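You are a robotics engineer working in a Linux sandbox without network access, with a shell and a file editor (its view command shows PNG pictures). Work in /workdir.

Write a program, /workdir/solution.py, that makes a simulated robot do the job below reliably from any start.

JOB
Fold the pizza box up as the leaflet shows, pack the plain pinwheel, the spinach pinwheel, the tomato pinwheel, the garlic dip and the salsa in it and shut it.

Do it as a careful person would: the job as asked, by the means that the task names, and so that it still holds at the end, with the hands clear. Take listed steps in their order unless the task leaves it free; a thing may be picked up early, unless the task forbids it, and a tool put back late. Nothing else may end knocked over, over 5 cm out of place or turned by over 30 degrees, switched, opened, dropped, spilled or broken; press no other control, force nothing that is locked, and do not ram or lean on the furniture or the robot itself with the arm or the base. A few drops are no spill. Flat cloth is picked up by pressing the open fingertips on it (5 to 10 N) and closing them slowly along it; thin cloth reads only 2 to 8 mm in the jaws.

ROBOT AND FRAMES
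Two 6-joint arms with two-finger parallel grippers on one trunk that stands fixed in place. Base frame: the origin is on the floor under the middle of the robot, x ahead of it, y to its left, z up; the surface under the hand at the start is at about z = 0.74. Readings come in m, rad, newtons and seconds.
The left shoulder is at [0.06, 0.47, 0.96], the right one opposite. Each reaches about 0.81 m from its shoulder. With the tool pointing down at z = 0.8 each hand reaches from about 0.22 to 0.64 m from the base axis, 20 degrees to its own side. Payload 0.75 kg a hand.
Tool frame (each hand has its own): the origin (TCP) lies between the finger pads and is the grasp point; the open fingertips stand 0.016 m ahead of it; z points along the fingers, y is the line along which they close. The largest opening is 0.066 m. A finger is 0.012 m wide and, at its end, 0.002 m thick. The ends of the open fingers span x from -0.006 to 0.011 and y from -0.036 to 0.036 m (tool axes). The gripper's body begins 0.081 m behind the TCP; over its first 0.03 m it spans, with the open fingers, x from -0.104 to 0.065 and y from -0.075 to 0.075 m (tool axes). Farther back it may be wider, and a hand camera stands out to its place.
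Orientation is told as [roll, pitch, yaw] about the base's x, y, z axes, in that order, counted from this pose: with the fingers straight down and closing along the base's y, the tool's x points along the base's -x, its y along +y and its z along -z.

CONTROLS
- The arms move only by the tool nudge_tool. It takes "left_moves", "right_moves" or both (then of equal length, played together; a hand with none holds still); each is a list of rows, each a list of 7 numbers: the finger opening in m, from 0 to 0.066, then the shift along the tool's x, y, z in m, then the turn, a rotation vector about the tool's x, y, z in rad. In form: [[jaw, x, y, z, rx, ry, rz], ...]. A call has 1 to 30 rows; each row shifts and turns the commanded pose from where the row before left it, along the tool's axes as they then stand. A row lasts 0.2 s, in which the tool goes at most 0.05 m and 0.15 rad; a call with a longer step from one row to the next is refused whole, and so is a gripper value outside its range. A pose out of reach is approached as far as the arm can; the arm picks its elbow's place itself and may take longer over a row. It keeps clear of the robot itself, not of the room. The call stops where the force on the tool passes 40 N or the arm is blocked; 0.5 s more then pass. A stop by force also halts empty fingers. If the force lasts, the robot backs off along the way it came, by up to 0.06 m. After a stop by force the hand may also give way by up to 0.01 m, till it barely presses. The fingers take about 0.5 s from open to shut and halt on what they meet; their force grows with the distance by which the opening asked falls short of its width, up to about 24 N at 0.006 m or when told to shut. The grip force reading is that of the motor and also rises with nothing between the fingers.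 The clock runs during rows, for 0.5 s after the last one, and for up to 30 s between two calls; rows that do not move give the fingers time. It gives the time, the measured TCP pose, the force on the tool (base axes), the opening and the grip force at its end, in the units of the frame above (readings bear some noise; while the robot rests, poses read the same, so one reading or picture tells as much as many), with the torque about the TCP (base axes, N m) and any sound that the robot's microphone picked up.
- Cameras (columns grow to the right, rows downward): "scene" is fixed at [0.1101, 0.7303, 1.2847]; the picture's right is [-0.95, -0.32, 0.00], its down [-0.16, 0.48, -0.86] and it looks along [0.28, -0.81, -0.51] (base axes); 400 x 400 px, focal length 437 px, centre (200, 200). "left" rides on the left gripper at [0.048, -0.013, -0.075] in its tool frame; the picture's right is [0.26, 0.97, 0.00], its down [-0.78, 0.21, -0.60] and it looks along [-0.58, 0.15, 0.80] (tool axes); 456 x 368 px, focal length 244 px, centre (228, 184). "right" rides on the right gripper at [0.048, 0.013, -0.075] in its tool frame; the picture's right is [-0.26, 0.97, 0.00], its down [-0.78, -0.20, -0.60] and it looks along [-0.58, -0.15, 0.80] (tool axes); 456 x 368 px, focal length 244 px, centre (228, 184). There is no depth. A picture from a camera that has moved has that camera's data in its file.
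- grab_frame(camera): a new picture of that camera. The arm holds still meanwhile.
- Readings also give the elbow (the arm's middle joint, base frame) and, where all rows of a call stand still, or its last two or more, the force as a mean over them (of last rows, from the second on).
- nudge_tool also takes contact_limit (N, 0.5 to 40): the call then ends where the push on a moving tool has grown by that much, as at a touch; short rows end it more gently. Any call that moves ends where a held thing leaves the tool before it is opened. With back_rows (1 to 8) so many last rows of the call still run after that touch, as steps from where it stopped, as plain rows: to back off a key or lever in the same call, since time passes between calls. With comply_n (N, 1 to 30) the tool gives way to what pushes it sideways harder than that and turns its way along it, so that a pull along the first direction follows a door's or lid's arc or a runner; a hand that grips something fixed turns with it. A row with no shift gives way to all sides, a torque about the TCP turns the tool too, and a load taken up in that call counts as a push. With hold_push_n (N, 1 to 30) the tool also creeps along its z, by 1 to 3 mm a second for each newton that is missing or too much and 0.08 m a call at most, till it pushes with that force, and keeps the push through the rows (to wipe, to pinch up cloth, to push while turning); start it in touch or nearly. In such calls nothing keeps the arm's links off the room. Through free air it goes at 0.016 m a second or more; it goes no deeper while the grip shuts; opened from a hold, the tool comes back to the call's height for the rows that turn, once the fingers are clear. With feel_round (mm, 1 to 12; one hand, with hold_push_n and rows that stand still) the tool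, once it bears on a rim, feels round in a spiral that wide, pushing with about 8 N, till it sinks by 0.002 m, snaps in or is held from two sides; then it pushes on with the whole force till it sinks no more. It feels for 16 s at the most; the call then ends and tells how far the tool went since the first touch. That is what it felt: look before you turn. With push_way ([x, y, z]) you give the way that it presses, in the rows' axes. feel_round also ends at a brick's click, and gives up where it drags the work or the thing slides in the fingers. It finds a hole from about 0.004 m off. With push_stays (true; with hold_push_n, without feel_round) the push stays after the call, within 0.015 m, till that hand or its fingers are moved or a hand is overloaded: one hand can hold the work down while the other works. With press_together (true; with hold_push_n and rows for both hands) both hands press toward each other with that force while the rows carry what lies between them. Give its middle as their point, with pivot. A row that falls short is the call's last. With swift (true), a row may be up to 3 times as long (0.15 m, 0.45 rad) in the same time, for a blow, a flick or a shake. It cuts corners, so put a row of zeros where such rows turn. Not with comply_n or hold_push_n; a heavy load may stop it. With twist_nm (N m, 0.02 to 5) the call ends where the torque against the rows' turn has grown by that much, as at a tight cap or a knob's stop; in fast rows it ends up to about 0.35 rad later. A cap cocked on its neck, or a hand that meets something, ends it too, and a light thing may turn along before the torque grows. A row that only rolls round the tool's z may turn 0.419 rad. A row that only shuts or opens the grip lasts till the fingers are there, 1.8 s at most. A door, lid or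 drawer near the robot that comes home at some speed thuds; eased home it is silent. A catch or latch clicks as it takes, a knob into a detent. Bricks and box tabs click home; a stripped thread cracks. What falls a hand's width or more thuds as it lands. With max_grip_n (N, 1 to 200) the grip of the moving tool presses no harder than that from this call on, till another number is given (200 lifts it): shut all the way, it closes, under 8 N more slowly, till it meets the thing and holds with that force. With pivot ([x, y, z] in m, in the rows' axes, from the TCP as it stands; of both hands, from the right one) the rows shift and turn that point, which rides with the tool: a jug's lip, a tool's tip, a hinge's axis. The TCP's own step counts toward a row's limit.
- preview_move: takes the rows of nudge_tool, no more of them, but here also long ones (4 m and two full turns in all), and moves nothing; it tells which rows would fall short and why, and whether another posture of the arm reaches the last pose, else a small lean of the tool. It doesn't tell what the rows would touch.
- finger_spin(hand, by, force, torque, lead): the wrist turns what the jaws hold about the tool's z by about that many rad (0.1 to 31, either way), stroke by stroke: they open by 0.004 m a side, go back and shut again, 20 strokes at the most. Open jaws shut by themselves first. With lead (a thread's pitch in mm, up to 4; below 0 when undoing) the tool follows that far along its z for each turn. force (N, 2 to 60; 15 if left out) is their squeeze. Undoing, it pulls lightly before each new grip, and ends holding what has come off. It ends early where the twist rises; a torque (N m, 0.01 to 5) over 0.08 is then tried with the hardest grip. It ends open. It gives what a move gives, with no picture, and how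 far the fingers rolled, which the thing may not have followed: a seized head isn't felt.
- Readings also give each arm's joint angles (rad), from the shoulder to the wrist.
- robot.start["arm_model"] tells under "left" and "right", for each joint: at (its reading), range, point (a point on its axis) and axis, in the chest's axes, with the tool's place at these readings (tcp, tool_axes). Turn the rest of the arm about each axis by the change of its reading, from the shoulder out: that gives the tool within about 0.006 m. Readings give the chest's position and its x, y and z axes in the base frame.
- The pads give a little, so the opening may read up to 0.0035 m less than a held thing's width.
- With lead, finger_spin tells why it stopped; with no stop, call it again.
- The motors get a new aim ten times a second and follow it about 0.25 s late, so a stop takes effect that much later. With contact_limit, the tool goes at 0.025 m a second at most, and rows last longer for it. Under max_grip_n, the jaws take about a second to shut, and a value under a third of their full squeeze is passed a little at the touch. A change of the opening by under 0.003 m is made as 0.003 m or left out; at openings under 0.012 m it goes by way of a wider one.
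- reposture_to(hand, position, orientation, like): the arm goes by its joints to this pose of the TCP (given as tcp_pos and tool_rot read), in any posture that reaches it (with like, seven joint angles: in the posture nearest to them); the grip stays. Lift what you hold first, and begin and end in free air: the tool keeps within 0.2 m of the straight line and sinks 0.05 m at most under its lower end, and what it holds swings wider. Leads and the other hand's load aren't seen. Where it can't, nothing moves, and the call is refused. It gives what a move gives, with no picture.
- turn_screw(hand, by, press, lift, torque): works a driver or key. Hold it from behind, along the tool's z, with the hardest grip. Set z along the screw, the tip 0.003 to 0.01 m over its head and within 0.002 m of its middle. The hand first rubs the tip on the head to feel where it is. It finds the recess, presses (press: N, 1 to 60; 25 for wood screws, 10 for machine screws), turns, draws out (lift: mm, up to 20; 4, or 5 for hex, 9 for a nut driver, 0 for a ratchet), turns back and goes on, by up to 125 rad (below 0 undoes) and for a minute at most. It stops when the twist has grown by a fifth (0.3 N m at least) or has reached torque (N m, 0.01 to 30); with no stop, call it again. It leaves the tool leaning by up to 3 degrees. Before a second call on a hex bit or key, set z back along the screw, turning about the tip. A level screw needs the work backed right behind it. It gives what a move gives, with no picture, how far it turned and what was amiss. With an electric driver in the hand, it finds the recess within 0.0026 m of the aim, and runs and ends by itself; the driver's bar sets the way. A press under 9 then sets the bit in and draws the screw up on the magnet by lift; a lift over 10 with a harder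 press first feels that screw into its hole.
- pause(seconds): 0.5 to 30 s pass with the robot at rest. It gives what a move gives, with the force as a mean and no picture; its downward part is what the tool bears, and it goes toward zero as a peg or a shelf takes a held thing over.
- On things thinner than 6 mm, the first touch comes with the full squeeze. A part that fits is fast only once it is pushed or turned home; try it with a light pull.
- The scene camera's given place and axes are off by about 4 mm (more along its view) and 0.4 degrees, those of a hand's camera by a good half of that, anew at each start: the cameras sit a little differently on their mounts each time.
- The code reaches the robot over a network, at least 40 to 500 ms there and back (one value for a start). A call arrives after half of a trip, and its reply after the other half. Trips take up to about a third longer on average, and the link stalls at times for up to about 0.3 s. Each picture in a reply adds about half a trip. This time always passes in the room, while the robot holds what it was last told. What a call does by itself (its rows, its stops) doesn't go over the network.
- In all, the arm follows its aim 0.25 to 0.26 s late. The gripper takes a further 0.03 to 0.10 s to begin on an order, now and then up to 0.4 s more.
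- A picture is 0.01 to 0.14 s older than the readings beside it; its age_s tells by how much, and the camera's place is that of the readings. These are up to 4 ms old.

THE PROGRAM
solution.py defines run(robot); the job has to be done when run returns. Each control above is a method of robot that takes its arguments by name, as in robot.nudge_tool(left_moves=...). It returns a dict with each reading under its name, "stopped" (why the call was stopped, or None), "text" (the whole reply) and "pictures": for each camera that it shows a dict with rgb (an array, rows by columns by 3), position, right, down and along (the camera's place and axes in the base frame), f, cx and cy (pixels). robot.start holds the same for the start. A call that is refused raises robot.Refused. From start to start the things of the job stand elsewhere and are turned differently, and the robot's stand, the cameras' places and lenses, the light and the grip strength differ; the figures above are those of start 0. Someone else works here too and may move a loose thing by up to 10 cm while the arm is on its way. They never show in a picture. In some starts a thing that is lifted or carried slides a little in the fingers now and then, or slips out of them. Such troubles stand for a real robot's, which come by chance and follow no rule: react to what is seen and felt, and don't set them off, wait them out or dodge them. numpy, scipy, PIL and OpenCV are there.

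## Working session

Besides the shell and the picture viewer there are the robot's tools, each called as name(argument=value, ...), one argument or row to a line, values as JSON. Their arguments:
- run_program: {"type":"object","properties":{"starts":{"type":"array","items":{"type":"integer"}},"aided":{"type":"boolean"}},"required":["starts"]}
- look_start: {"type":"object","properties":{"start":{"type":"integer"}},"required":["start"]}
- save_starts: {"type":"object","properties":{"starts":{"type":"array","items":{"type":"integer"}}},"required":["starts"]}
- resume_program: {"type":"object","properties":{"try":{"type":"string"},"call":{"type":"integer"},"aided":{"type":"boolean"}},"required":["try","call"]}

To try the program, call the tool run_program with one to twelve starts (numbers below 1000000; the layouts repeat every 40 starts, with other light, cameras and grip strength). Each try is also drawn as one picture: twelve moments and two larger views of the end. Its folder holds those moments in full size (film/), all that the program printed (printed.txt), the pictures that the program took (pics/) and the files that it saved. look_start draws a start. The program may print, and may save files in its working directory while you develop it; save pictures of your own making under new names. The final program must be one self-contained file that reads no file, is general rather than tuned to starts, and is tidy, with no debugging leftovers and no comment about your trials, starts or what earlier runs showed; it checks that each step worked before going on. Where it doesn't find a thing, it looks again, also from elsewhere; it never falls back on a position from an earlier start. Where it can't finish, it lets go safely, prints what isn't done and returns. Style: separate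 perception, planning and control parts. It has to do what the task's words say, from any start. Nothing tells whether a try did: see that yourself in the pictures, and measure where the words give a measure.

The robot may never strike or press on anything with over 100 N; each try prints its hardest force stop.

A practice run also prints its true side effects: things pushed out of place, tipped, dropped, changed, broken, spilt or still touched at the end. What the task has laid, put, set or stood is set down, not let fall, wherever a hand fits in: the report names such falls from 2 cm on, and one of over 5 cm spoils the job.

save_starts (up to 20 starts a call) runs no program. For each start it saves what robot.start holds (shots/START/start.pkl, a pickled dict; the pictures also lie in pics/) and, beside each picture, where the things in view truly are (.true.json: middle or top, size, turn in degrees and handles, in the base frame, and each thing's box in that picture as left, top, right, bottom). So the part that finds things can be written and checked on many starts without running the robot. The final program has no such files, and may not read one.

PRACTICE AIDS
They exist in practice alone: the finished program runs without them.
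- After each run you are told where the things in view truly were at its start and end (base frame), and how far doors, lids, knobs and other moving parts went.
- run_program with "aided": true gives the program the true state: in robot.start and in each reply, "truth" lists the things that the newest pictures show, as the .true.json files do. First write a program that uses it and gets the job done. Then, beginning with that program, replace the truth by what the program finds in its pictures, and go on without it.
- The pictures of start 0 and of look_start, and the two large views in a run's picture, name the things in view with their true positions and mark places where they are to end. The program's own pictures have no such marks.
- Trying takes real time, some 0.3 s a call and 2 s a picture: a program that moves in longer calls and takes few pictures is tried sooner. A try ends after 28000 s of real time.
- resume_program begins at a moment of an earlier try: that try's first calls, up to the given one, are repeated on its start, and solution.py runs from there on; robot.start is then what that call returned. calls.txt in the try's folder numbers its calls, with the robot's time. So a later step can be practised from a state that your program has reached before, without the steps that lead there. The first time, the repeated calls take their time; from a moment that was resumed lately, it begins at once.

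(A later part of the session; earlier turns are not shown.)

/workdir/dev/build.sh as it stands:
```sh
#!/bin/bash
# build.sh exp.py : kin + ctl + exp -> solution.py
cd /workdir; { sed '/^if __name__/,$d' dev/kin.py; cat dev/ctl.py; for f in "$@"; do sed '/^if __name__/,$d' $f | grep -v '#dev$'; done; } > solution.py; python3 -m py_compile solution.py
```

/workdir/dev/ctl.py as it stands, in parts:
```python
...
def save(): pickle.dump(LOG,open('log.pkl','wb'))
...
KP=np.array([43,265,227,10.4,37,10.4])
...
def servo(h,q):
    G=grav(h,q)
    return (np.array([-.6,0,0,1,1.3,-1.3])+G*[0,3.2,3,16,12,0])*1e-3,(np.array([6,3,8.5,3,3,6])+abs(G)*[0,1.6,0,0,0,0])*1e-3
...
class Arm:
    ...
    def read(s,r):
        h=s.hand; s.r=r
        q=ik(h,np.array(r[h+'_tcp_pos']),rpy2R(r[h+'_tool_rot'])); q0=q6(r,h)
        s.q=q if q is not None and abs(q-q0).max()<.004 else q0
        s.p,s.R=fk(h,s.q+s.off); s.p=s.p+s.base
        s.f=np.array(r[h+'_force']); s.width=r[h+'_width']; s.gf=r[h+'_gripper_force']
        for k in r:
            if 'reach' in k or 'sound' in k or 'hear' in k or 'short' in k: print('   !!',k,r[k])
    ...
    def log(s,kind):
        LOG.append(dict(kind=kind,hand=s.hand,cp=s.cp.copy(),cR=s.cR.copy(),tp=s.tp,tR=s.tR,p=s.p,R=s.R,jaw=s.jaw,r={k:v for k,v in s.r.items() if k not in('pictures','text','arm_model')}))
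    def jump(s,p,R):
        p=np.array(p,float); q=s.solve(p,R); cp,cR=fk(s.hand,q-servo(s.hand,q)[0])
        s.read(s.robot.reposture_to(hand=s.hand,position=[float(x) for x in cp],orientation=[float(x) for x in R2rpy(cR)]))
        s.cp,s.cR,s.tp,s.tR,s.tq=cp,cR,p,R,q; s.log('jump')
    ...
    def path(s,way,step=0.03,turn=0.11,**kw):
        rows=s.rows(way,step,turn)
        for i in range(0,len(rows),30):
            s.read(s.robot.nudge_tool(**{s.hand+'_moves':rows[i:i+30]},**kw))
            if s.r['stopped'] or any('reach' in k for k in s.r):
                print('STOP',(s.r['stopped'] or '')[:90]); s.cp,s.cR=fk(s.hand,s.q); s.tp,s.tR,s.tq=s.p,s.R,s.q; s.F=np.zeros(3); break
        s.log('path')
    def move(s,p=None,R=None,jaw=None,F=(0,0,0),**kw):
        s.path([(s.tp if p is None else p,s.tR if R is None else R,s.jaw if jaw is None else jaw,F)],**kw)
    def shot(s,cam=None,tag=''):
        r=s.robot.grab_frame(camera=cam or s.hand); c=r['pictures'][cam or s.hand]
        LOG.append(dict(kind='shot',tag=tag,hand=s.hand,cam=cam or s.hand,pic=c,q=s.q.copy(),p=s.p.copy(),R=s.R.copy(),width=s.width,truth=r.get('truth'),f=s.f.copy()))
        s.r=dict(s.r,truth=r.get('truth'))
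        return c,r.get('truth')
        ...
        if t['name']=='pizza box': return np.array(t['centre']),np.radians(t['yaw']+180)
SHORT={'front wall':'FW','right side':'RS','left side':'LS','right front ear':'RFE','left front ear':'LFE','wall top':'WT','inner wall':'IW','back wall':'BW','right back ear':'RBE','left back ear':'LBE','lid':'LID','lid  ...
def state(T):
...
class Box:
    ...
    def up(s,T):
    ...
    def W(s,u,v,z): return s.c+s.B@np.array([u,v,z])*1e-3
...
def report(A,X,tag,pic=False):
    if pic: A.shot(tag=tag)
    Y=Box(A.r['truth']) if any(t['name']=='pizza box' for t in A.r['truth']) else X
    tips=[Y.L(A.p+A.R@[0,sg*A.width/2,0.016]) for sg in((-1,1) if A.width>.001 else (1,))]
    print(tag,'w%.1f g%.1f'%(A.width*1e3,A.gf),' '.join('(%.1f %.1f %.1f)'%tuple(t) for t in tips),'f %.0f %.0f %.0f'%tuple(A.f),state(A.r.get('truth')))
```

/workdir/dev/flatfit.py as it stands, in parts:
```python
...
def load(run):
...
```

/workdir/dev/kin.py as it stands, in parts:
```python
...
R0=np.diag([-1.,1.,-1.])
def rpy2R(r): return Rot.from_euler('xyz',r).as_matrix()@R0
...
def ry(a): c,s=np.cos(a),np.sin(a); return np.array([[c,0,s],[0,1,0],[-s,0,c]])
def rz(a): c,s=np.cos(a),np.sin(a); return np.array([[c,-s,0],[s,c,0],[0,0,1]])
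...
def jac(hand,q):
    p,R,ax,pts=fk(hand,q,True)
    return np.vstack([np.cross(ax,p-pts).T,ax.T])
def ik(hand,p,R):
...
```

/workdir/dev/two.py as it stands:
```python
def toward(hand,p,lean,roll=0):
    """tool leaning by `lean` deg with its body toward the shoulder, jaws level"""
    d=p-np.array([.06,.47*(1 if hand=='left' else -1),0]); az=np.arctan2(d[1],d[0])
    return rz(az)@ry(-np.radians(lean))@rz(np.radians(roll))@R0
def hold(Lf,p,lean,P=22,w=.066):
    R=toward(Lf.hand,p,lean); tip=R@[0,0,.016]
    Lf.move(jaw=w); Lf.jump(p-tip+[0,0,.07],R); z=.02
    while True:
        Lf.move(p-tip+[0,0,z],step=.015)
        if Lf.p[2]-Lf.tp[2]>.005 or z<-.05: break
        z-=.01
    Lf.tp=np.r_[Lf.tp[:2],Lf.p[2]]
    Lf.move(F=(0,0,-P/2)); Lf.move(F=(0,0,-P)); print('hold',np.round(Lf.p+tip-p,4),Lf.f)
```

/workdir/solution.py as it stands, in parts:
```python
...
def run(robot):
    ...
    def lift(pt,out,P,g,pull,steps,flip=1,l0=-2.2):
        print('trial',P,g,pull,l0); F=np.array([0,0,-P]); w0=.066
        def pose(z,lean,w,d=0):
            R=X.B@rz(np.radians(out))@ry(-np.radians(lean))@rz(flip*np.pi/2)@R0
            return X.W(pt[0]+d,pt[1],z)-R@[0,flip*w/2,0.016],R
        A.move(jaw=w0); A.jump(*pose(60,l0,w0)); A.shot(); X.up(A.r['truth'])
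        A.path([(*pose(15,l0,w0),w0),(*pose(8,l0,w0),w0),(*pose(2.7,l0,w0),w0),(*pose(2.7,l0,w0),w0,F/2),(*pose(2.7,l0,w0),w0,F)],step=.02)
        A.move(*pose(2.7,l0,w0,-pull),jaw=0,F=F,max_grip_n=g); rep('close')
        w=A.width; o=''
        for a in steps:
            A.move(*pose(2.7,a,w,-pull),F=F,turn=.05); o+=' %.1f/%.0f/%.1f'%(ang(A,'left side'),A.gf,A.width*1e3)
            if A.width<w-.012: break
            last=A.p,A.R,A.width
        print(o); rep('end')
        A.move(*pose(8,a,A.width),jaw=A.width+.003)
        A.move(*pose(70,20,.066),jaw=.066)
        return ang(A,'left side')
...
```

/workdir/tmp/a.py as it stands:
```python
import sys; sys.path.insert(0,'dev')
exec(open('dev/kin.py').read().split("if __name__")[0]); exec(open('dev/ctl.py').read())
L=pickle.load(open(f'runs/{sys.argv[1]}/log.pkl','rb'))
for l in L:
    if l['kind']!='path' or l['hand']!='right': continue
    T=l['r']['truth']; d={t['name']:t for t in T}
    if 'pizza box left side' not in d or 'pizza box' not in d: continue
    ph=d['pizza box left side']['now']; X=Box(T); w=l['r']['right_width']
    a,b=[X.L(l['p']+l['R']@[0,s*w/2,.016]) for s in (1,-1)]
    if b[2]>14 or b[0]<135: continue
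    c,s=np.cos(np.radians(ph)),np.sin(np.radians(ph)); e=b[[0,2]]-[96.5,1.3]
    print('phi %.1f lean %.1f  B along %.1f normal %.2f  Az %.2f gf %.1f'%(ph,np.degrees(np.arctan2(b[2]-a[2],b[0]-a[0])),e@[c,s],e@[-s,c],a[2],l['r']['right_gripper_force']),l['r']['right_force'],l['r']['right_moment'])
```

```bash
cd /workdir && cat >> tmp/a.py <<'E'
    qc=ik('right',l['cp'],l['cR']); q=ik('right',np.array(l['r']['right_tcp_pos']),rpy2R(l['r']['right_tool_rot']))
    print('      tau',np.round((qc-q+servo('right',q)[0])*KP,2),'v',a[1].round(1),b[1].round(1))
E
python3 tmp/a.py 019_start9 | sed -n 5,32p
```

```text
phi 0.0 lean -2.0  B along 49.0 normal -1.09  Az 2.50 gf 0.1 [-3.7, -1.1, 26.4] [-0.22, -0.66, -0.23]
      tau [ 0.15 15.96  4.85  0.03 -0.16 -0.1 ] v -51.1 -51.2
phi 0.0 lean -1.8  B along 49.0 normal -0.94  Az 2.41 gf 5.6 [2.1, -0.2, 28.9] [0.01, 0.21, -0.16]
      tau [ 0.18 16.05  4.73  0.03 -0.02 -0.11] v -50.9 -51.2
phi 4.5 lean 1.9  B along 47.2 normal -0.33  Az 2.58 gf 8.5 [10.1, 1.3, 13.5] [0.23, 0.59, 0.15]
      tau [ 0.45  8.73  4.8  -0.05  0.3   0.15] v -51.0 -51.5
phi 7.1 lean 3.9  B along 47.1 normal -0.63  Az 2.31 gf 8.6 [11.4, 2.0, 12.6] [0.22, 0.62, 0.18]
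      tau [0.46 8.52 4.95 0.02 0.4  0.14] v -51.1 -51.6
phi 8.3 lean 4.9  B along 47.4 normal -0.37  Az 2.49 gf 7.7 [13.0, 2.1, 11.9] [0.15, 0.62, 0.33]
      tau [0.54 7.47 6.94 0.01 0.05 0.21] v -51.1 -51.7
phi 10.1 lean 6.2  B along 47.3 normal -0.24  Az 2.64 gf 7.6 [12.3, 2.0, 12.2] [0.21, 0.66, 0.4]
      tau [0.59 7.47 7.15 0.02 0.08 0.23] v -51.1 -51.9
phi 11.6 lean 7.6  B along 47.2 normal -0.22  Az 2.36 gf 7.4 [13.0, 1.9, 12.0] [0.16, 0.66, 0.36]
      tau [0.63 7.33 7.21 0.03 0.17 0.24] v -51.1 -52.1
phi 0.0 lean -1.9  B along 49.1 normal -1.04  Az 2.46 gf 0.1 [-0.1, -0.4, 29.5] [-0.29, -0.71, -0.25]
      tau [ 0.13 15.76  5.2   0.04 -0.16 -0.08] v -50.3 -50.0
phi 0.0 lean -1.8  B along 48.8 normal -0.95  Az 2.39 gf 8.6 [-0.8, -1.0, 28.8] [0.02, 0.0, -0.19]
      tau [ 0.14 15.77  5.2   0.05 -0.1  -0.09] v -50.5 -50.3
phi 4.7 lean 1.8  B along 47.8 normal -0.92  Az 2.29 gf 8.9 [12.4, 1.6, 12.4] [0.2, 0.57, 0.38]
      tau [ 0.36  7.52  6.58  0.02 -0.03  0.15] v -50.4 -50.2
phi 7.1 lean 3.7  B along 47.5 normal -0.78  Az 2.37 gf 9.6 [10.6, 1.1, 14.5] [0.25, 0.66, 0.43]
      tau [0.41 7.65 6.48 0.02 0.13 0.2 ] v -50.1 -50.0
phi 8.7 lean 5.0  B along 47.6 normal -0.74  Az 2.27 gf 9.4 [11.2, 1.6, 13.3] [0.19, 0.61, 0.47]
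      tau [0.43 7.21 7.2  0.08 0.04 0.15] v -50.4 -50.6
phi 10.2 lean 6.3  B along 47.6 normal -0.29  Az 2.54 gf 9.3 [11.0, 1.3, 14.1] [0.2, 0.72, 0.42]
      tau [0.49 7.15 7.64 0.08 0.   0.18] v -50.3 -50.7
phi 11.3 lean 7.8  B along 47.7 normal 0.17  Az 2.37 gf 9.4 [12.7, 2.0, 13.3] [0.07, 0.61, 0.35]
      tau [0.66 7.71 6.56 0.04 0.36 0.17] v -50.5 -51.6
```

```bash
cd /workdir && cat > tmp/b.py <<'E'
import sys; sys.path.insert(0,'dev')
exec(open('dev/kin.py').read().split("if __name__")[0]); exec(open('dev/ctl.py').read())
L=pickle.load(open(f'runs/{sys.argv[1]}/log.pkl','rb'))
for l in L:
    if l['kind']!='path' or l['hand']!='right': continue
    T=l['r']['truth']; X=Box(T)
    qc=ik('right',l['cp'],l['cR']); q=ik('right',np.array(l['r']['right_tcp_pos']),rpy2R(l['r']['right_tool_rot']))
    ph=[t['now'] for t in T if t['name']=='pizza box left back ear']
    a=np.radians(ph[0]) if ph else 0; n=X.B@[0,np.sin(a),np.cos(a)]
    J=jac('right',q); lev=J[:3].T@n+J[3:].T@np.cross(l['R'][:,2]*.016,n)
    print(ph,'tau',np.round((qc-q+servo('right',q)[0])*KP,2),'fr',np.round(servo('right',q)[1]*KP,2),'lever',lev.round(2))
E
python3 tmp/b.py 018_start9 | tail -14
```

```text
[59.7] tau [ 0.58 -2.51 -2.23 -0.06  0.08  0.11] fr [0.26 3.19 1.93 0.03 0.11 0.06] lever [ 0.33 -0.23 -0.17  0.14  0.11 -0.  ]
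[27.7] tau [-0.06  2.87  1.01 -0.04 -0.    0.05] fr [0.26 3.21 1.93 0.03 0.11 0.06] lever [ 0.18 -0.36 -0.19  0.11  0.11 -0.  ]
[77.7] tau [ 0.33 -4.22 -0.75 -0.02 -0.24  0.04] fr [0.26 3.22 1.93 0.03 0.11 0.06] lever [ 0.37 -0.13 -0.15  0.14  0.06 -0.  ]
[37.9] tau [-0.31  2.76  1.13 -0.05  0.09 -0.03] fr [0.26 3.21 1.93 0.03 0.11 0.06] lever [ 0.23 -0.33 -0.18  0.12  0.12 -0.  ]
[78.0] tau [ 0.25 -3.35 -2.74 -0.08 -0.01  0.08] fr [0.26 3.21 1.93 0.03 0.11 0.06] lever [ 0.37 -0.13 -0.15  0.14  0.06 -0.  ]
[44.2] tau [-0.34  3.17  2.03  0.09 -0.11 -0.15] fr [0.26 3.21 1.93 0.03 0.11 0.06] lever [ 0.26 -0.31 -0.18  0.12  0.12 -0.  ]
[96.8] tau [ 0.38  4.27 -4.06 -0.1   0.41  0.1 ] fr [0.26 3.34 1.93 0.03 0.11 0.06] lever [ 0.38 -0.03 -0.15  0.14 -0.07 -0.  ]
[49.2] tau [-0.3   3.23  2.2   0.1  -0.07 -0.14] fr [0.26 3.2  1.93 0.03 0.11 0.06] lever [ 0.29 -0.29 -0.18  0.13  0.11 -0.  ]
[116.1] tau [ 0.37  4.58 -2.85 -0.04  0.19  0.08] fr [0.26 3.6  1.93 0.03 0.11 0.06] lever [ 0.34  0.1  -0.1   0.14 -0.14 -0.  ]
[60.2] tau [-0.13  3.2   1.55  0.05  0.07 -0.  ] fr [0.26 3.19 1.93 0.03 0.11 0.06] lever [ 0.33 -0.23 -0.17  0.14  0.1  -0.  ]
[116.8] tau [ 0.29  4.68 -3.75 -0.01  0.42  0.03] fr [0.26 3.6  1.93 0.03 0.11 0.06] lever [ 0.34  0.11 -0.1   0.14 -0.14 -0.  ]
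[69.3] tau [-0.18  2.88  1.88  0.01  0.17 -0.02] fr [0.26 3.2  1.93 0.03 0.11 0.06] lever [ 0.35 -0.18 -0.15  0.13  0.1  -0.  ]
[130.9] tau [ 0.3   4.7  -3.14  0.01  0.09  0.02] fr [0.26 3.82 1.93 0.03 0.11 0.06] lever [ 0.29  0.2  -0.05  0.13 -0.16 -0.  ]
[72.7] tau [-0.09  2.98  1.69  0.06  0.09 -0.1 ] fr [0.26 3.2  1.93 0.03 0.11 0.06] lever [ 0.36 -0.16 -0.15  0.13  0.09 -0.  ]
```

```bash
cd /workdir && cat > dev/e8.py <<'E'
def ang(A,name):
    return ([t['now'] for t in A.r['truth'] if t['name']=='pizza box '+name]+[np.nan])[0]
def run(robot):
    A=Arm(robot,'right',9); Lf=Arm(robot,'left'); X=Box(robot.start['truth'])
    rep=lambda t,p=False: report(A,X,t,p)
    hold(Lf,X.W(-30,20,3),48,P=25)
    def lift(v,g,l1,flip=1,l0=4):
        print('trial',g,l1); w0=.066
        def pose(u,z,lean,w):
            R=X.B@ry(-np.radians(lean))@rz(flip*np.pi/2)@R0
            return X.W(u,v,z)-R@[0,-flip*w/2,0.016],R
        A.move(jaw=w0); A.jump(*pose(149,60,l0,w0)); A.shot(); X.up(A.r['truth'])
        A.path([(*pose(149,15,l0,w0),w0),(*pose(149,6,l0,w0),w0),(*pose(149,0,l0,w0),w0),(*pose(149,-4,l0,w0),w0)],step=.02)
        A.move(*pose(148,-3,l0,w0),jaw=0,max_grip_n=g); rep('close')
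        w=A.width; o=''
        for ph in (4,7,10,13,17,22,30):
            a=np.radians(ph); lean=l0+(l1-l0)*min(1,ph/10)
            A.move(*pose(96.5+47.3*np.cos(a)+1.3*np.sin(a),1.3+47.3*np.sin(a)-1.3*np.cos(a),lean,w),turn=.05)
            Y=Box(A.r['truth']); b=Y.L(A.p+A.R@[0,-flip*A.width/2,.016]); f=np.radians(ang(A,'left side')); e=b[[0,2]]-[96.5,1.3]
            o+=' %.1f/g%.0f/%.1f/%.1f'%(np.degrees(f),A.gf,e@[np.cos(f),np.sin(f)],e@[-np.sin(f),np.cos(f)])
            if A.width<w-.016: break
        print(o); rep('end')
        A.move(*pose(150,50,l0,.066),jaw=.066)
        return ang(A,'left side')
    try:
        for g,l1 in [(1,4),(1,-6),(2,-6),(4,-6)]:
            if lift(-30,g,l1)>3: break
    finally: save()
E
sed -i 's/(\*pose(149,15,l0,w0),w0)/(*pose(149,15,l0,w0),w0)/; s/l0=4):/l0=-4):/; s/\[(1,4),(1,-6),(2,-6),(4,-6)\]/[(1,-4),(1,-14),(2,-14),(4,-14),(2,0)]/' dev/e8.py; grep -n "l0" dev/e8.py | head -3; python3 - <<'E'
import sys; sys.path.insert(0,'/workdir/dev')
from kin import *
R=ry(-np.radians(-4))@rz(np.pi/2)@R0
print(R[:,2],R@[0,-.033,0])
E
```

```text
7:    def lift(v,g,l1,flip=1,l0=-4):
12:        A.move(jaw=w0); A.jump(*pose(149,60,l0,w0)); A.shot(); X.up(A.r['truth'])
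13:        A.path([(*pose(149,15,l0,w0),w0),(*pose(149,6,l0,w0),w0),(*pose(149,0,l0,w0),w0),(*pose(149,-4,l0,w0),w0)],step=.02)
[-0.06975647  0.         -0.99756405] [ 3.29196137e-02 -2.02066722e-18 -2.30196363e-03]
```

```bash
cd /workdir && dev/build.sh dev/two.py dev/e8.py
```

```text
(no output)
```

run_program(
  starts=[9],
  aided=true,
)

```text
start 9: the program ran to its end; ended at 55 s after 52 calls; force stops 0; side effects: pizza box is still touched; picture: runs/020_start9/film.png
truly, at the start (base frame, m): pizza box middle [0.393, -0.234, 0.741], turned 164.0 degrees; plain pinwheel middle [0.582, 0.172, 0.754], turned -85.0 degrees; pizza box inside top [0.393, -0.235, 0.743], turned 164.0 degrees; spinach pinwheel middle [0.497, 0.165, 0.754], turned -15.0 degrees; tomato pinwheel middle [0.413, 0.157, 0.754], turned 55.0 degrees; garlic dip middle [0.549, 0.087, 0.754], turned 95.0 degrees; salsa middle [0.46, 0.079, 0.754], turned 95.0 degrees; black serving tray middle [0.501, 0.124, 0.746], turned 95.0 degrees; pizza box right front ear middle [0.311, -0.079, 0.741], turned to -0.0 degrees (shut 90.0, open 0.0); pizza box inner wall middle [0.442, -0.059, 0.741], turned to 0.0 degrees (shut 90.0, open 0.0); pizza box right side middle [0.277, -0.201, 0.741], turned to 0.0 degrees (shut 90.0, open 0.0); pizza box wall top middle [0.435, -0.085, 0.741], turned to -0.0 degrees (shut 90.0, open 0.0); pizza box front wall middle [0.427, -0.112, 0.741], turned to -0.0 degrees (shut 90.0, open 0.0); small orange t-shirt middle [0.472, 0.368, 0.772], its own corners (two of the hem, then the upper outer ends) [[0.551, 0.373, 0.741], [0.479, 0.365, 0.741], [0.423, 0.467, 0.741], [0.527, 0.291, 0.741]], the middle of its top edge [0.388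, 0.391, 0.745], 20% lying open; pizza box right back ear middle [0.243, -0.323, 0.741], turned to 0.0 degrees (shut 90.0, open 0.0); pizza box back wall middle [0.36, -0.355, 0.741], turned to -0.0 degrees (shut 90.0, open 0.0)
truly, at the end (base frame, m): pizza box middle [0.383, -0.232, 0.741], turned 163.0 degrees; plain pinwheel middle [0.582, 0.172, 0.754], turned -85.0 degrees; pizza box inside top [0.382, -0.234, 0.743], turned 163.0 degrees; spinach pinwheel middle [0.497, 0.165, 0.754], turned -15.0 degrees; tomato pinwheel middle [0.413, 0.157, 0.754], turned 55.0 degrees; garlic dip middle [0.549, 0.087, 0.754], turned 95.0 degrees; salsa middle [0.46, 0.079, 0.754], turned 95.0 degrees; pizza box left side middle [0.499, -0.267, 0.742], turned to 0.8 degrees (shut 90.0, open 0.0); pizza box front wall middle [0.419, -0.111, 0.742], turned to 0.0 degrees (shut 90.0, open 0.0); pizza box right side middle [0.267, -0.197, 0.742], turned to 0.0 degrees (shut 90.0, open 0.0); pizza box left back ear middle [0.462, -0.388, 0.742], turned to 0.0 degrees (shut 90.0, open 0.0); pizza box wall top middle [0.428, -0.085, 0.742], turned to -0.0 degrees (shut 90.0, open 0.0); pizza box right front ear middle [0.304, -0.075, 0.742], turned to 0.0 degrees (shut 90.0, open 0.0); pizza box inner wall middle [0.435, -0.058, 0.742], turned to -0.0 degrees (shut 90.0, open 0.0); pizza box left front ear middle [0.536, -0.145, 0.742], turned to 0.0 degrees (shut 90.0, open 0.0); pizza box left lid wing middle [0.417, -0.504, 0.742], turned to 0.0 degrees (shut 90.0, open 0.0)
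truly, parts that move: pizza box right front ear turns from 90 (shut) to 0 (open) degrees: -0 at the start, -0 to -0 on the way, 0 at the end; pizza box inner wall turns from 90 (shut) to 0 (open) degrees: 0 at the start, 0 to 0 on the way, -0 at the end; pizza box right side turns from 90 (shut) to 0 (open) degrees: 0 at the start, 0 to 0 on the way, 0 at the end; pizza box wall top turns from 90 (shut) to 0 (open) degrees: -0 at the start, -0 to -0 on the way, -0 at the end; pizza box front wall turns from 90 (shut) to 0 (open) degrees: -0 at the start, -0 to -0 on the way, 0 at the end; pizza box right back ear turns from 90 (shut) to 0 (open) degrees: 0 at the start, 0 to 0 on the way, 0 at the end; pizza box back wall turns from 90 (shut) to 0 (open) degrees: -0 at the start, -0 to -0 on the way, 0 at the end; pizza box left side turns from 90 (shut) to 0 (open) degrees: 0 at the start, 0 to 1.4 on the way, 0.8 at the end
s far as the arm can row 1 (row 1: joint 2 at its end (1 is at the shoulder); short by 0.007 m and 0.0 rad)
STOP 
   !! left hand out of reach, approached as far as the arm can row 2 (row 2: joint 2 at its end (1 is at the shoulder); short by 0.012 m and 0.0 rad)
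STOP 
   !! left hand out of reach, approached as far as the arm can row 2 (row 2: joint 2 at its end (1 is at the shoulder); short by 0.014 m and 0.0 rad)
STOP 
   !! left hand out of reach, approached as far as the arm can row 2 (row 2: joint 2 at its end (1 is at the shoulder); short by 0.008 m and 0.0 rad)
STOP 
   !! left hand out of reach, approached as far as the arm can row 2 (row 2: joint 2 at its end (1 is at the shoulder); short by 0.013 m and 0.0 rad)
STOP 
   !! left hand out of reach, approached as far as the arm can row 2 (row 2: joint 2 at its end (1 is at the shoulder); short by 0.014 m and 0.0 rad)
STOP 
   !! left hand out of reach, approached as far as the arm can row 2 (row 2: joint 2 at its end (1 is at the shoulder); short by 0.008 m and 0.017 rad)
STOP 
   !! left hand out of reach, approached as far as the arm can row 1 (row 1: joint 2 at its end (1 is at the shoulder); short by 0.01 m and 0.017 rad)
STOP 
   !! left hand out of reach, approached as far as the arm can row 1 (row 1: joint 2 at its end (1 is at the shoulder); short by 0.01 m and 0.017 rad)
STOP 
hold [ 0.0009 -0.0009  0.0041] [ 5.4 -9.7  7.8]
trial 1 -4
close w54.0 g1.6 (144.0 -28.9 0.6) (90.1 -28.9 3.8) f 9 3 -4 box 393 -234 741 -16d 
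 1.1/g0/43.8/4.8 1.1/g0/37.7/7.9
end w28.8 g0.0 (134.0 -28.5 9.9) (105.3 -28.6 11.7) f 8 3 -4 box 392 -234 741 -16d LS=1.1 
trial 1 -14
close w54.2 g1.5 (143.8 -29.6 0.7) (89.7 -29.4 4.1) f 2 -1 -3 box 392 -234 741 -16d LS=1.1 
 1.3/g0/42.7/2.9 1.3/g0/33.5/7.1
end w22.7 g0.0 (129.8 -30.6 9.2) (107.6 -30.6 13.6) f -9 -3 3 box 391 -234 741 -16d LS=1.3 
trial 2 -14
close w53.7 g1.4 (143.8 -28.8 0.8) (90.2 -28.8 3.8) f 9 2 -4 box 391 -234 741 -16d LS=1.4 
 1.0/g0/43.3/2.8 1.0/g0/33.7/8.0
end w22.7 g0.1 (130.0 -28.4 9.9) (107.7 -28.6 14.2) f -11 -4 2 box 389 -234 741 -16d LS=1.0 
trial 4 -14
close w48.5 g1.5 (144.1 -29.9 0.6) (95.7 -29.8 3.5) f 7 1 -5 box 388 -233 741 -16d 
 1.2/g0/47.2/1.8 0.7/g0/38.6/7.1
end w19.5 g0.1 (135.1 -29.0 8.9) (115.9 -29.2 12.6) f -11 -2 3 box 384 -233 741 -17d 
trial 2 0
close w53.5 g1.7 (144.0 -30.5 0.4) (90.5 -30.3 3.6) f 3 1 -3 box 384 -232 741 -17d 
 0.8/g0/40.0/2.0
end w34.5 g0.1 (136.5 -29.9 3.9) (102.0 -29.9 5.1) f 8 2 -4 box 383 -232 741 -17d
```

```bash
cd /workdir && tail -4 runs/018_start9/calls.txt; cat > dev/e9.py <<'E'
def ang(A,name):
    return ([t['now'] for t in A.r['truth'] if t['name']=='pizza box '+name]+[np.nan])[0]
def run(robot):
    A=Arm(robot,'right',9); X=Box(robot.start['truth'])
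    rep=lambda t,p=False: report(A,X,t,p)
    def pose(u,v,z,lean,w,flip=1):
        R=X.B@ry(-np.radians(lean))@rz(flip*np.pi/2)@R0
        return X.W(u,v,z)-R@[0,-flip*w/2,0.016],R
    try:
        A.move(A.p+[0,-.02,.06]); A.move(jaw=.066)
        A.jump(*pose(152,-109,90,0,.066)); A.shot(); X.up(A.r['truth'])
        A.move(*pose(152,-109,30,0,.066)); rep('down',1)
        for g in (1,2,3,4,6,8):
            A.move(jaw=0.03,max_grip_n=g); rep('g%d'%g)
            A.read(robot.pause(seconds=1)); rep('  ')
            if A.width<.032: break
        A.move(jaw=.066); rep('open',1)
    finally: save()
E
dev/build.sh dev/two.py dev/e9.py
```

```text
35 88.5 s nudge_tool
36 99.0 s pause
37 99.1 s grab_frame
38 99.2 s grab_frame
```

resume_program(
  try="018_start9",
  call=36,
  aided=true,
)

```text
start 9: the program ran to its end; ended at 125 s after 20 calls; force stops 0; side effects: pizza box is still touched; pizza box front is still touched; picture: runs/021_start9/film.png
truly, at the start (base frame, m): pizza box middle [0.393, -0.234, 0.741], turned 164.0 degrees; plain pinwheel middle [0.582, 0.172, 0.754], turned -85.0 degrees; pizza box inside top [0.393, -0.235, 0.743], turned 164.0 degrees; spinach pinwheel middle [0.497, 0.165, 0.754], turned -15.0 degrees; tomato pinwheel middle [0.413, 0.157, 0.754], turned 55.0 degrees; garlic dip middle [0.549, 0.087, 0.754], turned 95.0 degrees; salsa middle [0.46, 0.079, 0.754], turned 95.0 degrees; black serving tray middle [0.501, 0.124, 0.746], turned 95.0 degrees; pizza box right front ear middle [0.311, -0.079, 0.741], turned to -0.0 degrees (shut 90.0, open 0.0); pizza box inner wall middle [0.442, -0.059, 0.741], turned to 0.0 degrees (shut 90.0, open 0.0); pizza box right side middle [0.277,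 -0.201, 0.741], turned to 0.0 degrees (shut 90.0, open 0.0); pizza box wall top middle [0.435, -0.085, 0.741], turned to -0.0 degrees (shut 90.0, open 0.0); pizza box front wall middle [0.427, -0.112, 0.741], turned to -0.0 degrees (shut 90.0, open 0.0); small orange t-shirt middle [0.472, 0.368, 0.772], its own corners (two of the hem, then the upper outer ends) [[0.551, 0.373, 0.741], [0.479, 0.365, 0.741], [0.423, 0.467, 0.741], [0.527, 0.291, 0.741]], the middle of its top edge [0.388, 0.391, 0.745], 20% lying open; pizza box right back ear middle [0.243, -0.323, 0.741], turned to 0.0 degrees (shut 90.0, open 0.0); pizza box back wall middle [0.36, -0.355, 0.741], turned to -0.0 degrees (shut 90.0, open 0.0)
truly, at the end (base frame, m): pizza box middle [0.391, -0.226, 0.741], turned 166.0 degrees; plain pinwheel middle [0.582, 0.172, 0.754], turned -85.0 degrees; pizza box inside top [0.391, -0.228, 0.743], turned 166.0 degrees; spinach pinwheel middle [0.497, 0.165, 0.754], turned -15.0 degrees; tomato pinwheel middle [0.413, 0.157, 0.754], turned 55.0 degrees; garlic dip middle [0.549, 0.087, 0.754], turned 95.0 degrees; salsa middle [0.46, 0.079, 0.754], turned 95.0 degrees; pizza box left back ear middle [0.482, -0.36, 0.767], turned to 70.3 degrees (shut 90.0, open 0.0); pizza box front wall middle [0.423, -0.104, 0.741], turned to -0.0 degrees (shut 90.0, open 0.0); pizza box wall top middle [0.43, -0.077, 0.741], turned to 0.0 degrees (shut 90.0, open 0.0); pizza box right front ear middle [0.306, -0.072, 0.742], turned to 0.0 degrees (shut 90.0, open 0.0); pizza box inner wall middle [0.437, -0.05, 0.742], turned to 0.0 degrees (shut 90.0, open 0.0); pizza box right side middle [0.274, -0.196, 0.742], turned to 0.0 degrees (shut 90.0, open 0.0); pizza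 box left side middle [0.509, -0.256, 0.741], turned to -0.0 degrees (shut 90.0, open 0.0); pizza box back wall middle [0.36, -0.348, 0.742], turned to 0.0 degrees (shut 90.0, open 0.0); pizza box left lid wing middle [0.437, -0.496, 0.742], turned to 0.0 degrees (shut 90.0, open 0.0)
truly, parts that move: pizza box right front ear turns from 90 (shut) to 0 (open) degrees: -0 at the start, -0 to -0 on the way, 0 at the end; pizza box inner wall turns from 90 (shut) to 0 (open) degrees: 0 at the start, 0 to 0 on the way, 0 at the end; pizza box right side turns from 90 (shut) to 0 (open) degrees: 0 at the start, 0 to 0 on the way, 0 at the end; pizza box wall top turns from 90 (shut) to 0 (open) degrees: -0 at the start, -0 to -0 on the way, 0 at the end; pizza box front wall turns from 90 (shut) to 0 (open) degrees: -0 at the start, -0 to -0 on the way, -0 at the end; pizza box right back ear turns from 90 (shut) to 0 (open) degrees: 0 at the start, 0 to 0 on the way, 0 at the end; pizza box back wall turns from 90 (shut) to 0 (open) degrees: -0 at the start, -0 to -0 on the way, 0 at the end; pizza box left front ear turns from 90 (shut) to 0 (open) degrees: -0 at the start, -0 to -0 on the way, 0 at the end
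down w66.0 g0.0 (152.9 -112.7 31.5) (86.9 -112.0 31.4) f 2 -0 3 box 392 -226 741 -14d LBE=72.7 
g1 w44.0 g1.5 (141.9 -112.9 29.4) (97.9 -112.5 29.3) f 2 -0 3 box 392 -226 741 -14d LBE=71.8 
   w44.0 g1.2 (141.9 -113.2 29.2) (97.9 -112.6 29.2) f 1 -1 2 box 392 -226 741 -14d LBE=71.5 
g2 w43.2 g3.4 (142.0 -113.2 29.3) (98.8 -112.7 29.2) f 1 0 3 box 391 -226 741 -14d LBE=71.3 
   w43.2 g3.5 (141.9 -113.4 29.2) (98.7 -112.9 29.1) f -0 -1 3 box 391 -226 741 -14d LBE=71.1 
g3 w43.2 g3.7 (141.8 -113.3 29.0) (98.6 -112.8 28.9) f 0 0 3 box 391 -226 741 -14d LBE=71.0 
   w43.2 g3.3 (141.8 -113.4 29.0) (98.6 -112.9 28.9) f 1 0 3 box 391 -226 741 -14d LBE=70.8 
g4 w43.2 g4.0 (141.8 -113.4 29.0) (98.6 -112.9 28.9) f 1 -0 3 box 391 -226 741 -14d LBE=70.7 
   w43.2 g3.4 (141.8 -113.5 28.9) (98.6 -113.0 28.8) f 1 -1 3 box 391 -226 741 -14d LBE=70.6 
g6 w43.2 g3.1 (141.7 -113.5 28.9) (98.5 -113.0 28.8) f 0 1 3 box 391 -226 741 -14d LBE=70.5 
   w43.2 g3.9 (141.7 -113.6 28.7) (98.5 -113.1 28.7) f 0 -1 2 box 391 -226 741 -14d LBE=70.3 
g8 w43.0 g6.1 (141.6 -113.7 28.7) (98.6 -113.2 28.7) f -1 -1 3 box 391 -226 741 -14d LBE=70.3 
   w43.0 g5.7 (141.6 -113.7 28.7) (98.6 -113.2 28.7) f -1 -2 2 box 391 -226 741 -14d LBE=70.3 
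open w66.0 g0.1 (152.4 -114.4 28.5) (86.4 -113.6 28.7) f -2 -1 2 box 391 -226 741 -14d LBE=70.3
```

```bash
cd /workdir && python3 - <<'E'
s=open('dev/e9.py').read()
s=s.replace("A.move(*pose(152,-109,30,0,.066)); rep('down',1)","A.move(*pose(152,-106,30,0,.066)); A.move(*pose(144,-106,30,0,.066)); rep('down',1)")
s=s.replace("(1,2,3,4,6,8)","(1,2,3,4,5,6,8)").replace("jaw=0.03,","jaw=0.046,").replace("A.width<.032","A.width<.047")
s=s.replace("            A.read(robot.pause(seconds=1)); rep('  ')\n","")
open('dev/e9.py','w').write(s)
E
dev/build.sh dev/two.py dev/e9.py
```

```text
(no output)
```

resume_program(
  try="018_start9",
  call=36,
  aided=true,
)

```text
start 9: the program ran to its end; ended at 114 s after 12 calls; force stops 0; side effects: pizza box is still touched; pizza box front is still touched; picture: runs/022_start9/film.png
truly, at the start (base frame, m): pizza box middle [0.393, -0.234, 0.741], turned 164.0 degrees; plain pinwheel middle [0.582, 0.172, 0.754], turned -85.0 degrees; pizza box inside top [0.393, -0.235, 0.743], turned 164.0 degrees; spinach pinwheel middle [0.497, 0.165, 0.754], turned -15.0 degrees; tomato pinwheel middle [0.413, 0.157, 0.754], turned 55.0 degrees; garlic dip middle [0.549, 0.087, 0.754], turned 95.0 degrees; salsa middle [0.46, 0.079, 0.754], turned 95.0 degrees; black serving tray middle [0.501, 0.124, 0.746], turned 95.0 degrees; pizza box right front ear middle [0.311, -0.079, 0.741], turned to -0.0 degrees (shut 90.0, open 0.0); pizza box inner wall middle [0.442, -0.059, 0.741], turned to 0.0 degrees (shut 90.0, open 0.0); pizza box right side middle [0.277, -0.201, 0.741], turned to 0.0 degrees (shut 90.0, open 0.0); pizza box wall top middle [0.435, -0.085, 0.741], turned to -0.0 degrees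 (shut 90.0, open 0.0); pizza box front wall middle [0.427, -0.112, 0.741], turned to -0.0 degrees (shut 90.0, open 0.0); small orange t-shirt middle [0.472, 0.368, 0.772], its own corners (two of the hem, then the upper outer ends) [[0.551, 0.373, 0.741], [0.479, 0.365, 0.741], [0.423, 0.467, 0.741], [0.527, 0.291, 0.741]], the middle of its top edge [0.388, 0.391, 0.745], 20% lying open; pizza box right back ear middle [0.243, -0.323, 0.741], turned to 0.0 degrees (shut 90.0, open 0.0); pizza box back wall middle [0.36, -0.355, 0.741], turned to -0.0 degrees (shut 90.0, open 0.0)
truly, at the end (base frame, m): pizza box middle [0.39, -0.227, 0.741], turned 165.0 degrees; plain pinwheel middle [0.582, 0.172, 0.754], turned -85.0 degrees; pizza box inside top [0.39, -0.228, 0.743], turned 165.0 degrees; spinach pinwheel middle [0.497, 0.165, 0.754], turned -15.0 degrees; tomato pinwheel middle [0.413, 0.157, 0.754], turned 55.0 degrees; garlic dip middle [0.549, 0.087, 0.754], turned 95.0 degrees; salsa middle [0.46, 0.079, 0.754], turned 95.0 degrees; pizza box left back ear middle [0.479, -0.361, 0.768], turned to 71.9 degrees (shut 90.0, open 0.0); pizza box front wall middle [0.423, -0.105, 0.741], turned to -0.0 degrees (shut 90.0, open 0.0); pizza box wall top middle [0.43, -0.078, 0.742], turned to 0.0 degrees (shut 90.0, open 0.0); pizza box right front ear middle [0.306, -0.072, 0.742], turned to 0.0 degrees (shut 90.0, open 0.0); pizza box inner wall middle [0.437, -0.051, 0.742], turned to 0.0 degrees (shut 90.0, open 0.0); pizza box left side middle [0.507, -0.258, 0.742], turned to 0.6 degrees (shut 90.0, open 0.0); pizza box right side middle [0.273, -0.195, 0.742], turned to 0.0 degrees (shut 90.0, open 0.0); pizza box back wall middle [0.357, -0.348,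 0.742], turned to 0.0 degrees (shut 90.0, open 0.0); pizza box left lid wing middle [0.433, -0.497, 0.742], turned to 0.0 degrees (shut 90.0, open 0.0)
truly, parts that move: pizza box right front ear turns from 90 (shut) to 0 (open) degrees: -0 at the start, -0 to -0 on the way, 0 at the end; pizza box inner wall turns from 90 (shut) to 0 (open) degrees: 0 at the start, 0 to 0 on the way, 0 at the end; pizza box right side turns from 90 (shut) to 0 (open) degrees: 0 at the start, 0 to 0 on the way, 0 at the end; pizza box wall top turns from 90 (shut) to 0 (open) degrees: -0 at the start, -0 to -0 on the way, 0 at the end; pizza box front wall turns from 90 (shut) to 0 (open) degrees: -0 at the start, -0 to -0 on the way, -0 at the end; pizza box right back ear turns from 90 (shut) to 0 (open) degrees: 0 at the start, 0 to 0 on the way, 0 at the end; pizza box back wall turns from 90 (shut) to 0 (open) degrees: -0 at the start, -0 to -0 on the way, 0 at the end; pizza box left back ear turns from 90 (shut) to 0 (open) degrees: 72.7 at the start, 71.9 to 72.7 on the way, 71.9 at the end
down w66.0 g0.1 (145.4 -106.4 30.8) (79.4 -106.6 30.7) f 8 2 -4 box 392 -226 741 -14d LBE=72.7 
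g1 w56.3 g1.1 (141.1 -106.7 33.0) (84.8 -106.8 32.4) f 6 -0 -3 box 391 -226 741 -14d LBE=72.0 LS=1.7 
g2 w52.7 g1.8 (139.4 -106.5 33.2) (86.7 -106.6 32.6) f 6 0 -3 box 391 -226 741 -14d LBE=72.0 LS=4.6 
g3 w46.5 g0.8 (138.7 -103.4 33.4) (92.2 -103.8 32.8) f 8 1 -4 box 390 -227 741 -15d LBE=71.9 LS=5.4 
open w66.0 g0.1 (148.1 -103.8 33.2) (82.1 -104.3 32.4) f 8 2 -3 box 390 -227 741 -15d LBE=71.9
```

```bash
cd /workdir && cat > dev/e9.py <<'E'
def run(robot):
    A=Arm(robot,'right',9); X=Box(robot.start['truth']); A.base=A.base+X.B@[.0018,0,0]; A.read(robot.start)
    rep=lambda t,p=False: report(A,X,t,p)
    def pose(u,v,z,lean,w,flip=1):
        R=X.B@ry(-np.radians(lean))@rz(flip*np.pi/2)@R0
        return X.W(u,v,z)-R@[0,-flip*w/2,0.016],R
    def pin(phi,lean):
        a=np.radians(phi); u,z=30,38
        return X.W(96.5+u*np.cos(a)-z*np.sin(a),-100.5,1.3+u*np.sin(a)+z*np.cos(a)),X.B@ry(-np.radians(lean))@R0
    try:
        A.move(A.p+[0,-.02,.06]); A.move(jaw=.05)
        p,R=pin(0,-15); A.jump(p-R[:,2]*.06,R); A.shot(); X.up(A.r['truth'])
        A.move(*pin(0,-15)); A.move(jaw=0,max_grip_n=200); rep('pinch',1)
        for ph in (5,10,15,20,30,40,50,60):
            A.move(*pin(ph,-15+ph*.9),turn=.05); rep('rot')
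        A.move(jaw=.02); rep('open',1)
        A.move(A.tp+[0,0,.07]); A.move(A.tp,pose(0,0,0,0,0)[1],jaw=.066); X.up(A.r['truth'])
        def arc(phi,lean,r=42,w=0.066):
            a=np.radians(phi); return (*pose(96.5+r*np.cos(a)+1.3*np.sin(a),-20,1.3+r*np.sin(a)-1.3*np.cos(a),lean,w),w)
        A.path([arc(40,-20,100),arc(12,-20,60),arc(20,-20,44)]+[arc(a,-20+a/4.5) for a in range(30,81,10)]); rep('push',1)
        A.move(*arc(40,0)); rep('back')
        A.move(*arc(70,0)); A.move(*arc(75,0)); rep('75')
        for g in (1,2,3,4,5,6,8):
            A.move(jaw=0.03,max_grip_n=g); rep('g%d'%g)
            if A.width<.032: break
        A.move(jaw=.066); A.move(*arc(40,0)); rep('open',1)
    finally: save()
E
dev/build.sh dev/two.py dev/e9.py
```

```text
(no output)
```

resume_program(
  try="018_start9",
  call=36,
  aided=true,
)

```text
start 9: the program ran to its end; ended at 139 s after 33 calls; force stops 0; side effects: pizza box is still touched; pizza box front is still touched; pizza box left side is still touched; picture: runs/023_start9/film.png
truly, at the start (base frame, m): pizza box middle [0.393, -0.234, 0.741], turned 164.0 degrees; plain pinwheel middle [0.582, 0.172, 0.754], turned -85.0 degrees; pizza box inside top [0.393, -0.235, 0.743], turned 164.0 degrees; spinach pinwheel middle [0.497, 0.165, 0.754], turned -15.0 degrees; tomato pinwheel middle [0.413, 0.157, 0.754], turned 55.0 degrees; garlic dip middle [0.549, 0.087, 0.754], turned 95.0 degrees; salsa middle [0.46, 0.079, 0.754], turned 95.0 degrees; black serving tray middle [0.501, 0.124, 0.746], turned 95.0 degrees; pizza box right front ear middle [0.311, -0.079, 0.741], turned to -0.0 degrees (shut 90.0, open 0.0); pizza box inner wall middle [0.442, -0.059, 0.741],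 turned to 0.0 degrees (shut 90.0, open 0.0); pizza box right side middle [0.277, -0.201, 0.741], turned to 0.0 degrees (shut 90.0, open 0.0); pizza box wall top middle [0.435, -0.085, 0.741], turned to -0.0 degrees (shut 90.0, open 0.0); pizza box front wall middle [0.427, -0.112, 0.741], turned to -0.0 degrees (shut 90.0, open 0.0); small orange t-shirt middle [0.472, 0.368, 0.772], its own corners (two of the hem, then the upper outer ends) [[0.551, 0.373, 0.741], [0.479, 0.365, 0.741], [0.423, 0.467, 0.741], [0.527, 0.291, 0.741]], the middle of its top edge [0.388, 0.391, 0.745], 20% lying open; pizza box right back ear middle [0.243, -0.323, 0.741], turned to 0.0 degrees (shut 90.0, open 0.0); pizza box back wall middle [0.36, -0.355, 0.741], turned to -0.0 degrees (shut 90.0, open 0.0)
truly, at the end (base frame, m): pizza box middle [0.385, -0.229, 0.741], turned 163.0 degrees; plain pinwheel middle [0.582, 0.172, 0.754], turned -85.0 degrees; pizza box inside top [0.385, -0.231, 0.743], turned 163.0 degrees; spinach pinwheel middle [0.497, 0.165, 0.754], turned -15.0 degrees; tomato pinwheel middle [0.413, 0.157, 0.754], turned 55.0 degrees; garlic dip middle [0.549, 0.087, 0.754], turned 95.0 degrees; salsa middle [0.46, 0.079, 0.754], turned 95.0 degrees; pizza box left side middle [0.497, -0.264, 0.755], turned to 32.7 degrees (shut 90.0, open 0.0); pizza box front wall middle [0.423, -0.109, 0.741], turned to -0.0 degrees (shut 90.0, open 0.0); pizza box wall top middle [0.431, -0.082, 0.741], turned to 0.0 degrees (shut 90.0, open 0.0); pizza box right front ear middle [0.307, -0.071, 0.742], turned to 0.0 degrees (shut 90.0, open 0.0); pizza box left back ear middle [0.452, -0.361, 0.777], turned to 72.7 degrees (shut 90.0, open 0.0); pizza box inner wall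 middle [0.439, -0.056, 0.742], turned to 0.0 degrees (shut 90.0, open 0.0); pizza box right side middle [0.269, -0.193, 0.742], turned to 0.0 degrees (shut 90.0, open 0.0); pizza box left front ear middle [0.535, -0.142, 0.755], turned to 0.0 degrees (shut 90.0, open 0.0); pizza box back wall middle [0.347, -0.35, 0.741], turned to 0.0 degrees (shut 90.0, open 0.0)
truly, parts that move: pizza box right front ear turns from 90 (shut) to 0 (open) degrees: -0 at the start, -0 to -0 on the way, 0 at the end; pizza box inner wall turns from 90 (shut) to 0 (open) degrees: 0 at the start, 0 to 0 on the way, 0 at the end; pizza box right side turns from 90 (shut) to 0 (open) degrees: 0 at the start, 0 to 0 on the way, 0 at the end; pizza box wall top turns from 90 (shut) to 0 (open) degrees: -0 at the start, -0 to -0 on the way, 0 at the end; pizza box front wall turns from 90 (shut) to 0 (open) degrees: -0 at the start, -0 to -0 on the way, -0 at the end; pizza box right back ear turns from 90 (shut) to 0 (open) degrees: 0 at the start, 0 to 0 on the way, 0 at the end; pizza box back wall turns from 90 (shut) to 0 (open) degrees: -0 at the start, -0 to -0 on the way, 0 at the end; pizza box left back ear turns from 90 (shut) to 0 (open) degrees: 72.7 at the start, 72.7 to 90.2 on the way, 72.7 at the end
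pinch w1.8 g33.1 (121.4 -100.9 24.0) (121.4 -99.1 24.0) f -2 -1 4 box 392 -226 741 -14d LBE=89.8 
rot w1.8 g33.4 (119.3 -100.7 25.6) (119.3 -98.9 25.6) f 11 2 -4 box 392 -226 741 -14d LBE=90.1 LS=4.6 
rot w1.8 g33.0 (117.2 -101.0 27.0) (117.2 -99.2 27.0) f 12 3 -6 box 391 -226 742 -14d LBE=89.9 LS=9.0 
rot w1.8 g33.1 (114.6 -101.4 28.5) (114.6 -99.6 28.5) f 11 2 -5 box 391 -226 741 -14d LBE=90.0 LS=13.4 
rot w1.8 g32.7 (112.9 -100.8 30.0) (112.9 -99.0 30.0) f 10 3 -6 box 391 -226 741 -15d LBE=90.2 LS=17.9 
rot w1.8 g32.9 (108.0 -101.2 32.0) (108.0 -99.4 32.0) f 9 2 -6 box 391 -226 742 -15d LBE=89.8 LS=26.7 
rot w1.8 g32.8 (103.1 -100.9 33.3) (103.1 -99.1 33.3) f 9 3 -6 box 390 -227 742 -15d LBE=90.2 LS=35.5 
rot w1.8 g33.1 (97.4 -101.3 33.6) (97.4 -99.5 33.6) f 9 3 -6 box 390 -227 742 -15d LBE=90.1 LS=44.5 
rot w1.8 g33.4 (91.5 -101.4 33.3) (91.5 -99.6 33.3) f 2 -1 4 box 390 -227 741 -15d LBE=90.0 LS=53.5 
open w19.8 g0.0 (89.0 -109.8 31.7) (88.9 -90.0 31.6) f -2 -2 2 box 390 -227 741 -15d LBE=80.2 LS=22.6 
push w66.0 g0.7 (116.6 -21.4 42.5) (50.6 -22.7 44.8) f 13 3 -7 box 386 -229 742 -17d LS=67.0 LBE=72.7 
back w66.0 g0.6 (136.8 -16.4 28.6) (70.9 -18.1 28.2) f -7 -6 3 box 386 -229 741 -17d LS=36.9 LBE=72.7 
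75 w66.0 g0.8 (118.9 -16.8 43.4) (52.9 -18.4 42.6) f 14 2 -4 box 386 -229 742 -17d LS=63.9 LBE=72.7 
g1 w66.0 g1.2 (118.7 -16.5 43.6) (52.7 -18.4 42.8) f 10 2 -4 box 385 -229 741 -17d LS=64.5 LBE=72.7 
g2 w62.5 g2.2 (117.6 -16.4 44.2) (55.1 -18.0 43.2) f 9 1 -5 box 385 -229 741 -17d LS=66.2 LBE=72.7 
g3 w62.5 g1.7 (117.5 -16.6 44.3) (55.0 -18.1 43.3) f 9 1 -5 box 385 -229 741 -17d LS=66.2 LBE=72.7 
g4 w50.0 g2.1 (111.8 -16.5 46.0) (61.9 -17.8 45.1) f 10 1 -3 box 385 -229 741 -17d LS=73.2 LBE=72.7 
g5 w40.8 g2.8 (107.3 -16.7 46.6) (66.5 -17.8 45.9) f 5 -1 -2 box 385 -229 741 -17d LS=78.9 LBE=72.7 
g6 w31.2 g2.0 (102.9 -16.5 46.7) (71.7 -17.3 46.0) f 5 -1 -1 box 385 -229 741 -17d LS=84.0 LBE=72.7 
open w66.0 g0.0 (132.3 -12.4 28.0) (66.4 -15.1 28.1) f -10 -4 2 box 385 -229 741 -17d LS=32.8 LBE=72.7
```

```bash
cd /workdir
cat > dev/e8.py <<'E'
def ang(A,name):
    return ([t['now'] for t in A.r['truth'] if t['name']=='pizza box '+name]+[np.nan])[0]
def run(robot):
    A=Arm(robot,'right',9); Lf=Arm(robot,'left'); X=Box(robot.start['truth'])
    Lf.jump([0.25,0.7,1.05],R0)
    rep=lambda t,p=False: report(A,X,t,p)
    def lift(name,pt,out,P,g,steps,flip=1,l0=-1.5):
        print('trial',P,g,l0); F=np.array([0,0,-P]); w0=.066
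        def pose(z,lean,w):
            R=X.B@rz(np.radians(out))@ry(-np.radians(lean))@rz(flip*np.pi/2)@R0
            return X.W(pt[0],pt[1],z)-R@[0,flip*w/2,0.016],R
        A.move(jaw=w0); A.jump(*pose(60,l0,w0)); A.shot(); X.up(A.r['truth'])
        A.path([(*pose(15,l0,w0),w0),(*pose(8,l0,w0),w0),(*pose(2.7,l0,w0),w0),(*pose(2.7,l0,w0),w0,F/2),(*pose(2.7,l0,w0),w0,F)],step=.02)
        A.move(*pose(2.7,l0,w0-.005),jaw=0,F=F,max_grip_n=g); rep('close')
        w=A.width; o=''
        for a in steps:
            A.move(*pose(2.7,a,w),F=F,turn=.05); o+=' %.1f/%.0f/%.1f'%(ang(A,name),A.gf,A.width*1e3)
            if A.width<w-.02: break
        print(o); rep('end')
        A.move(*pose(8,a,A.width),jaw=A.width+.003)
        A.move(*pose(70,20,.066),jaw=.066)
        return ang(A,name)
    try:
        A.jump(X.W(0,-200,200),R0); A.shot()
        for P,g in [(24,4),(24,6),(24,9),(26,12),(28,15)]:
            if lift('lid flap',(40,-322),-90,P,g,(1,2.5,4,5.5,7,9,12,15,20,30))>3: break
    finally: save()
E
dev/build.sh dev/two.py dev/e8.py
```

```text
(no output)
```

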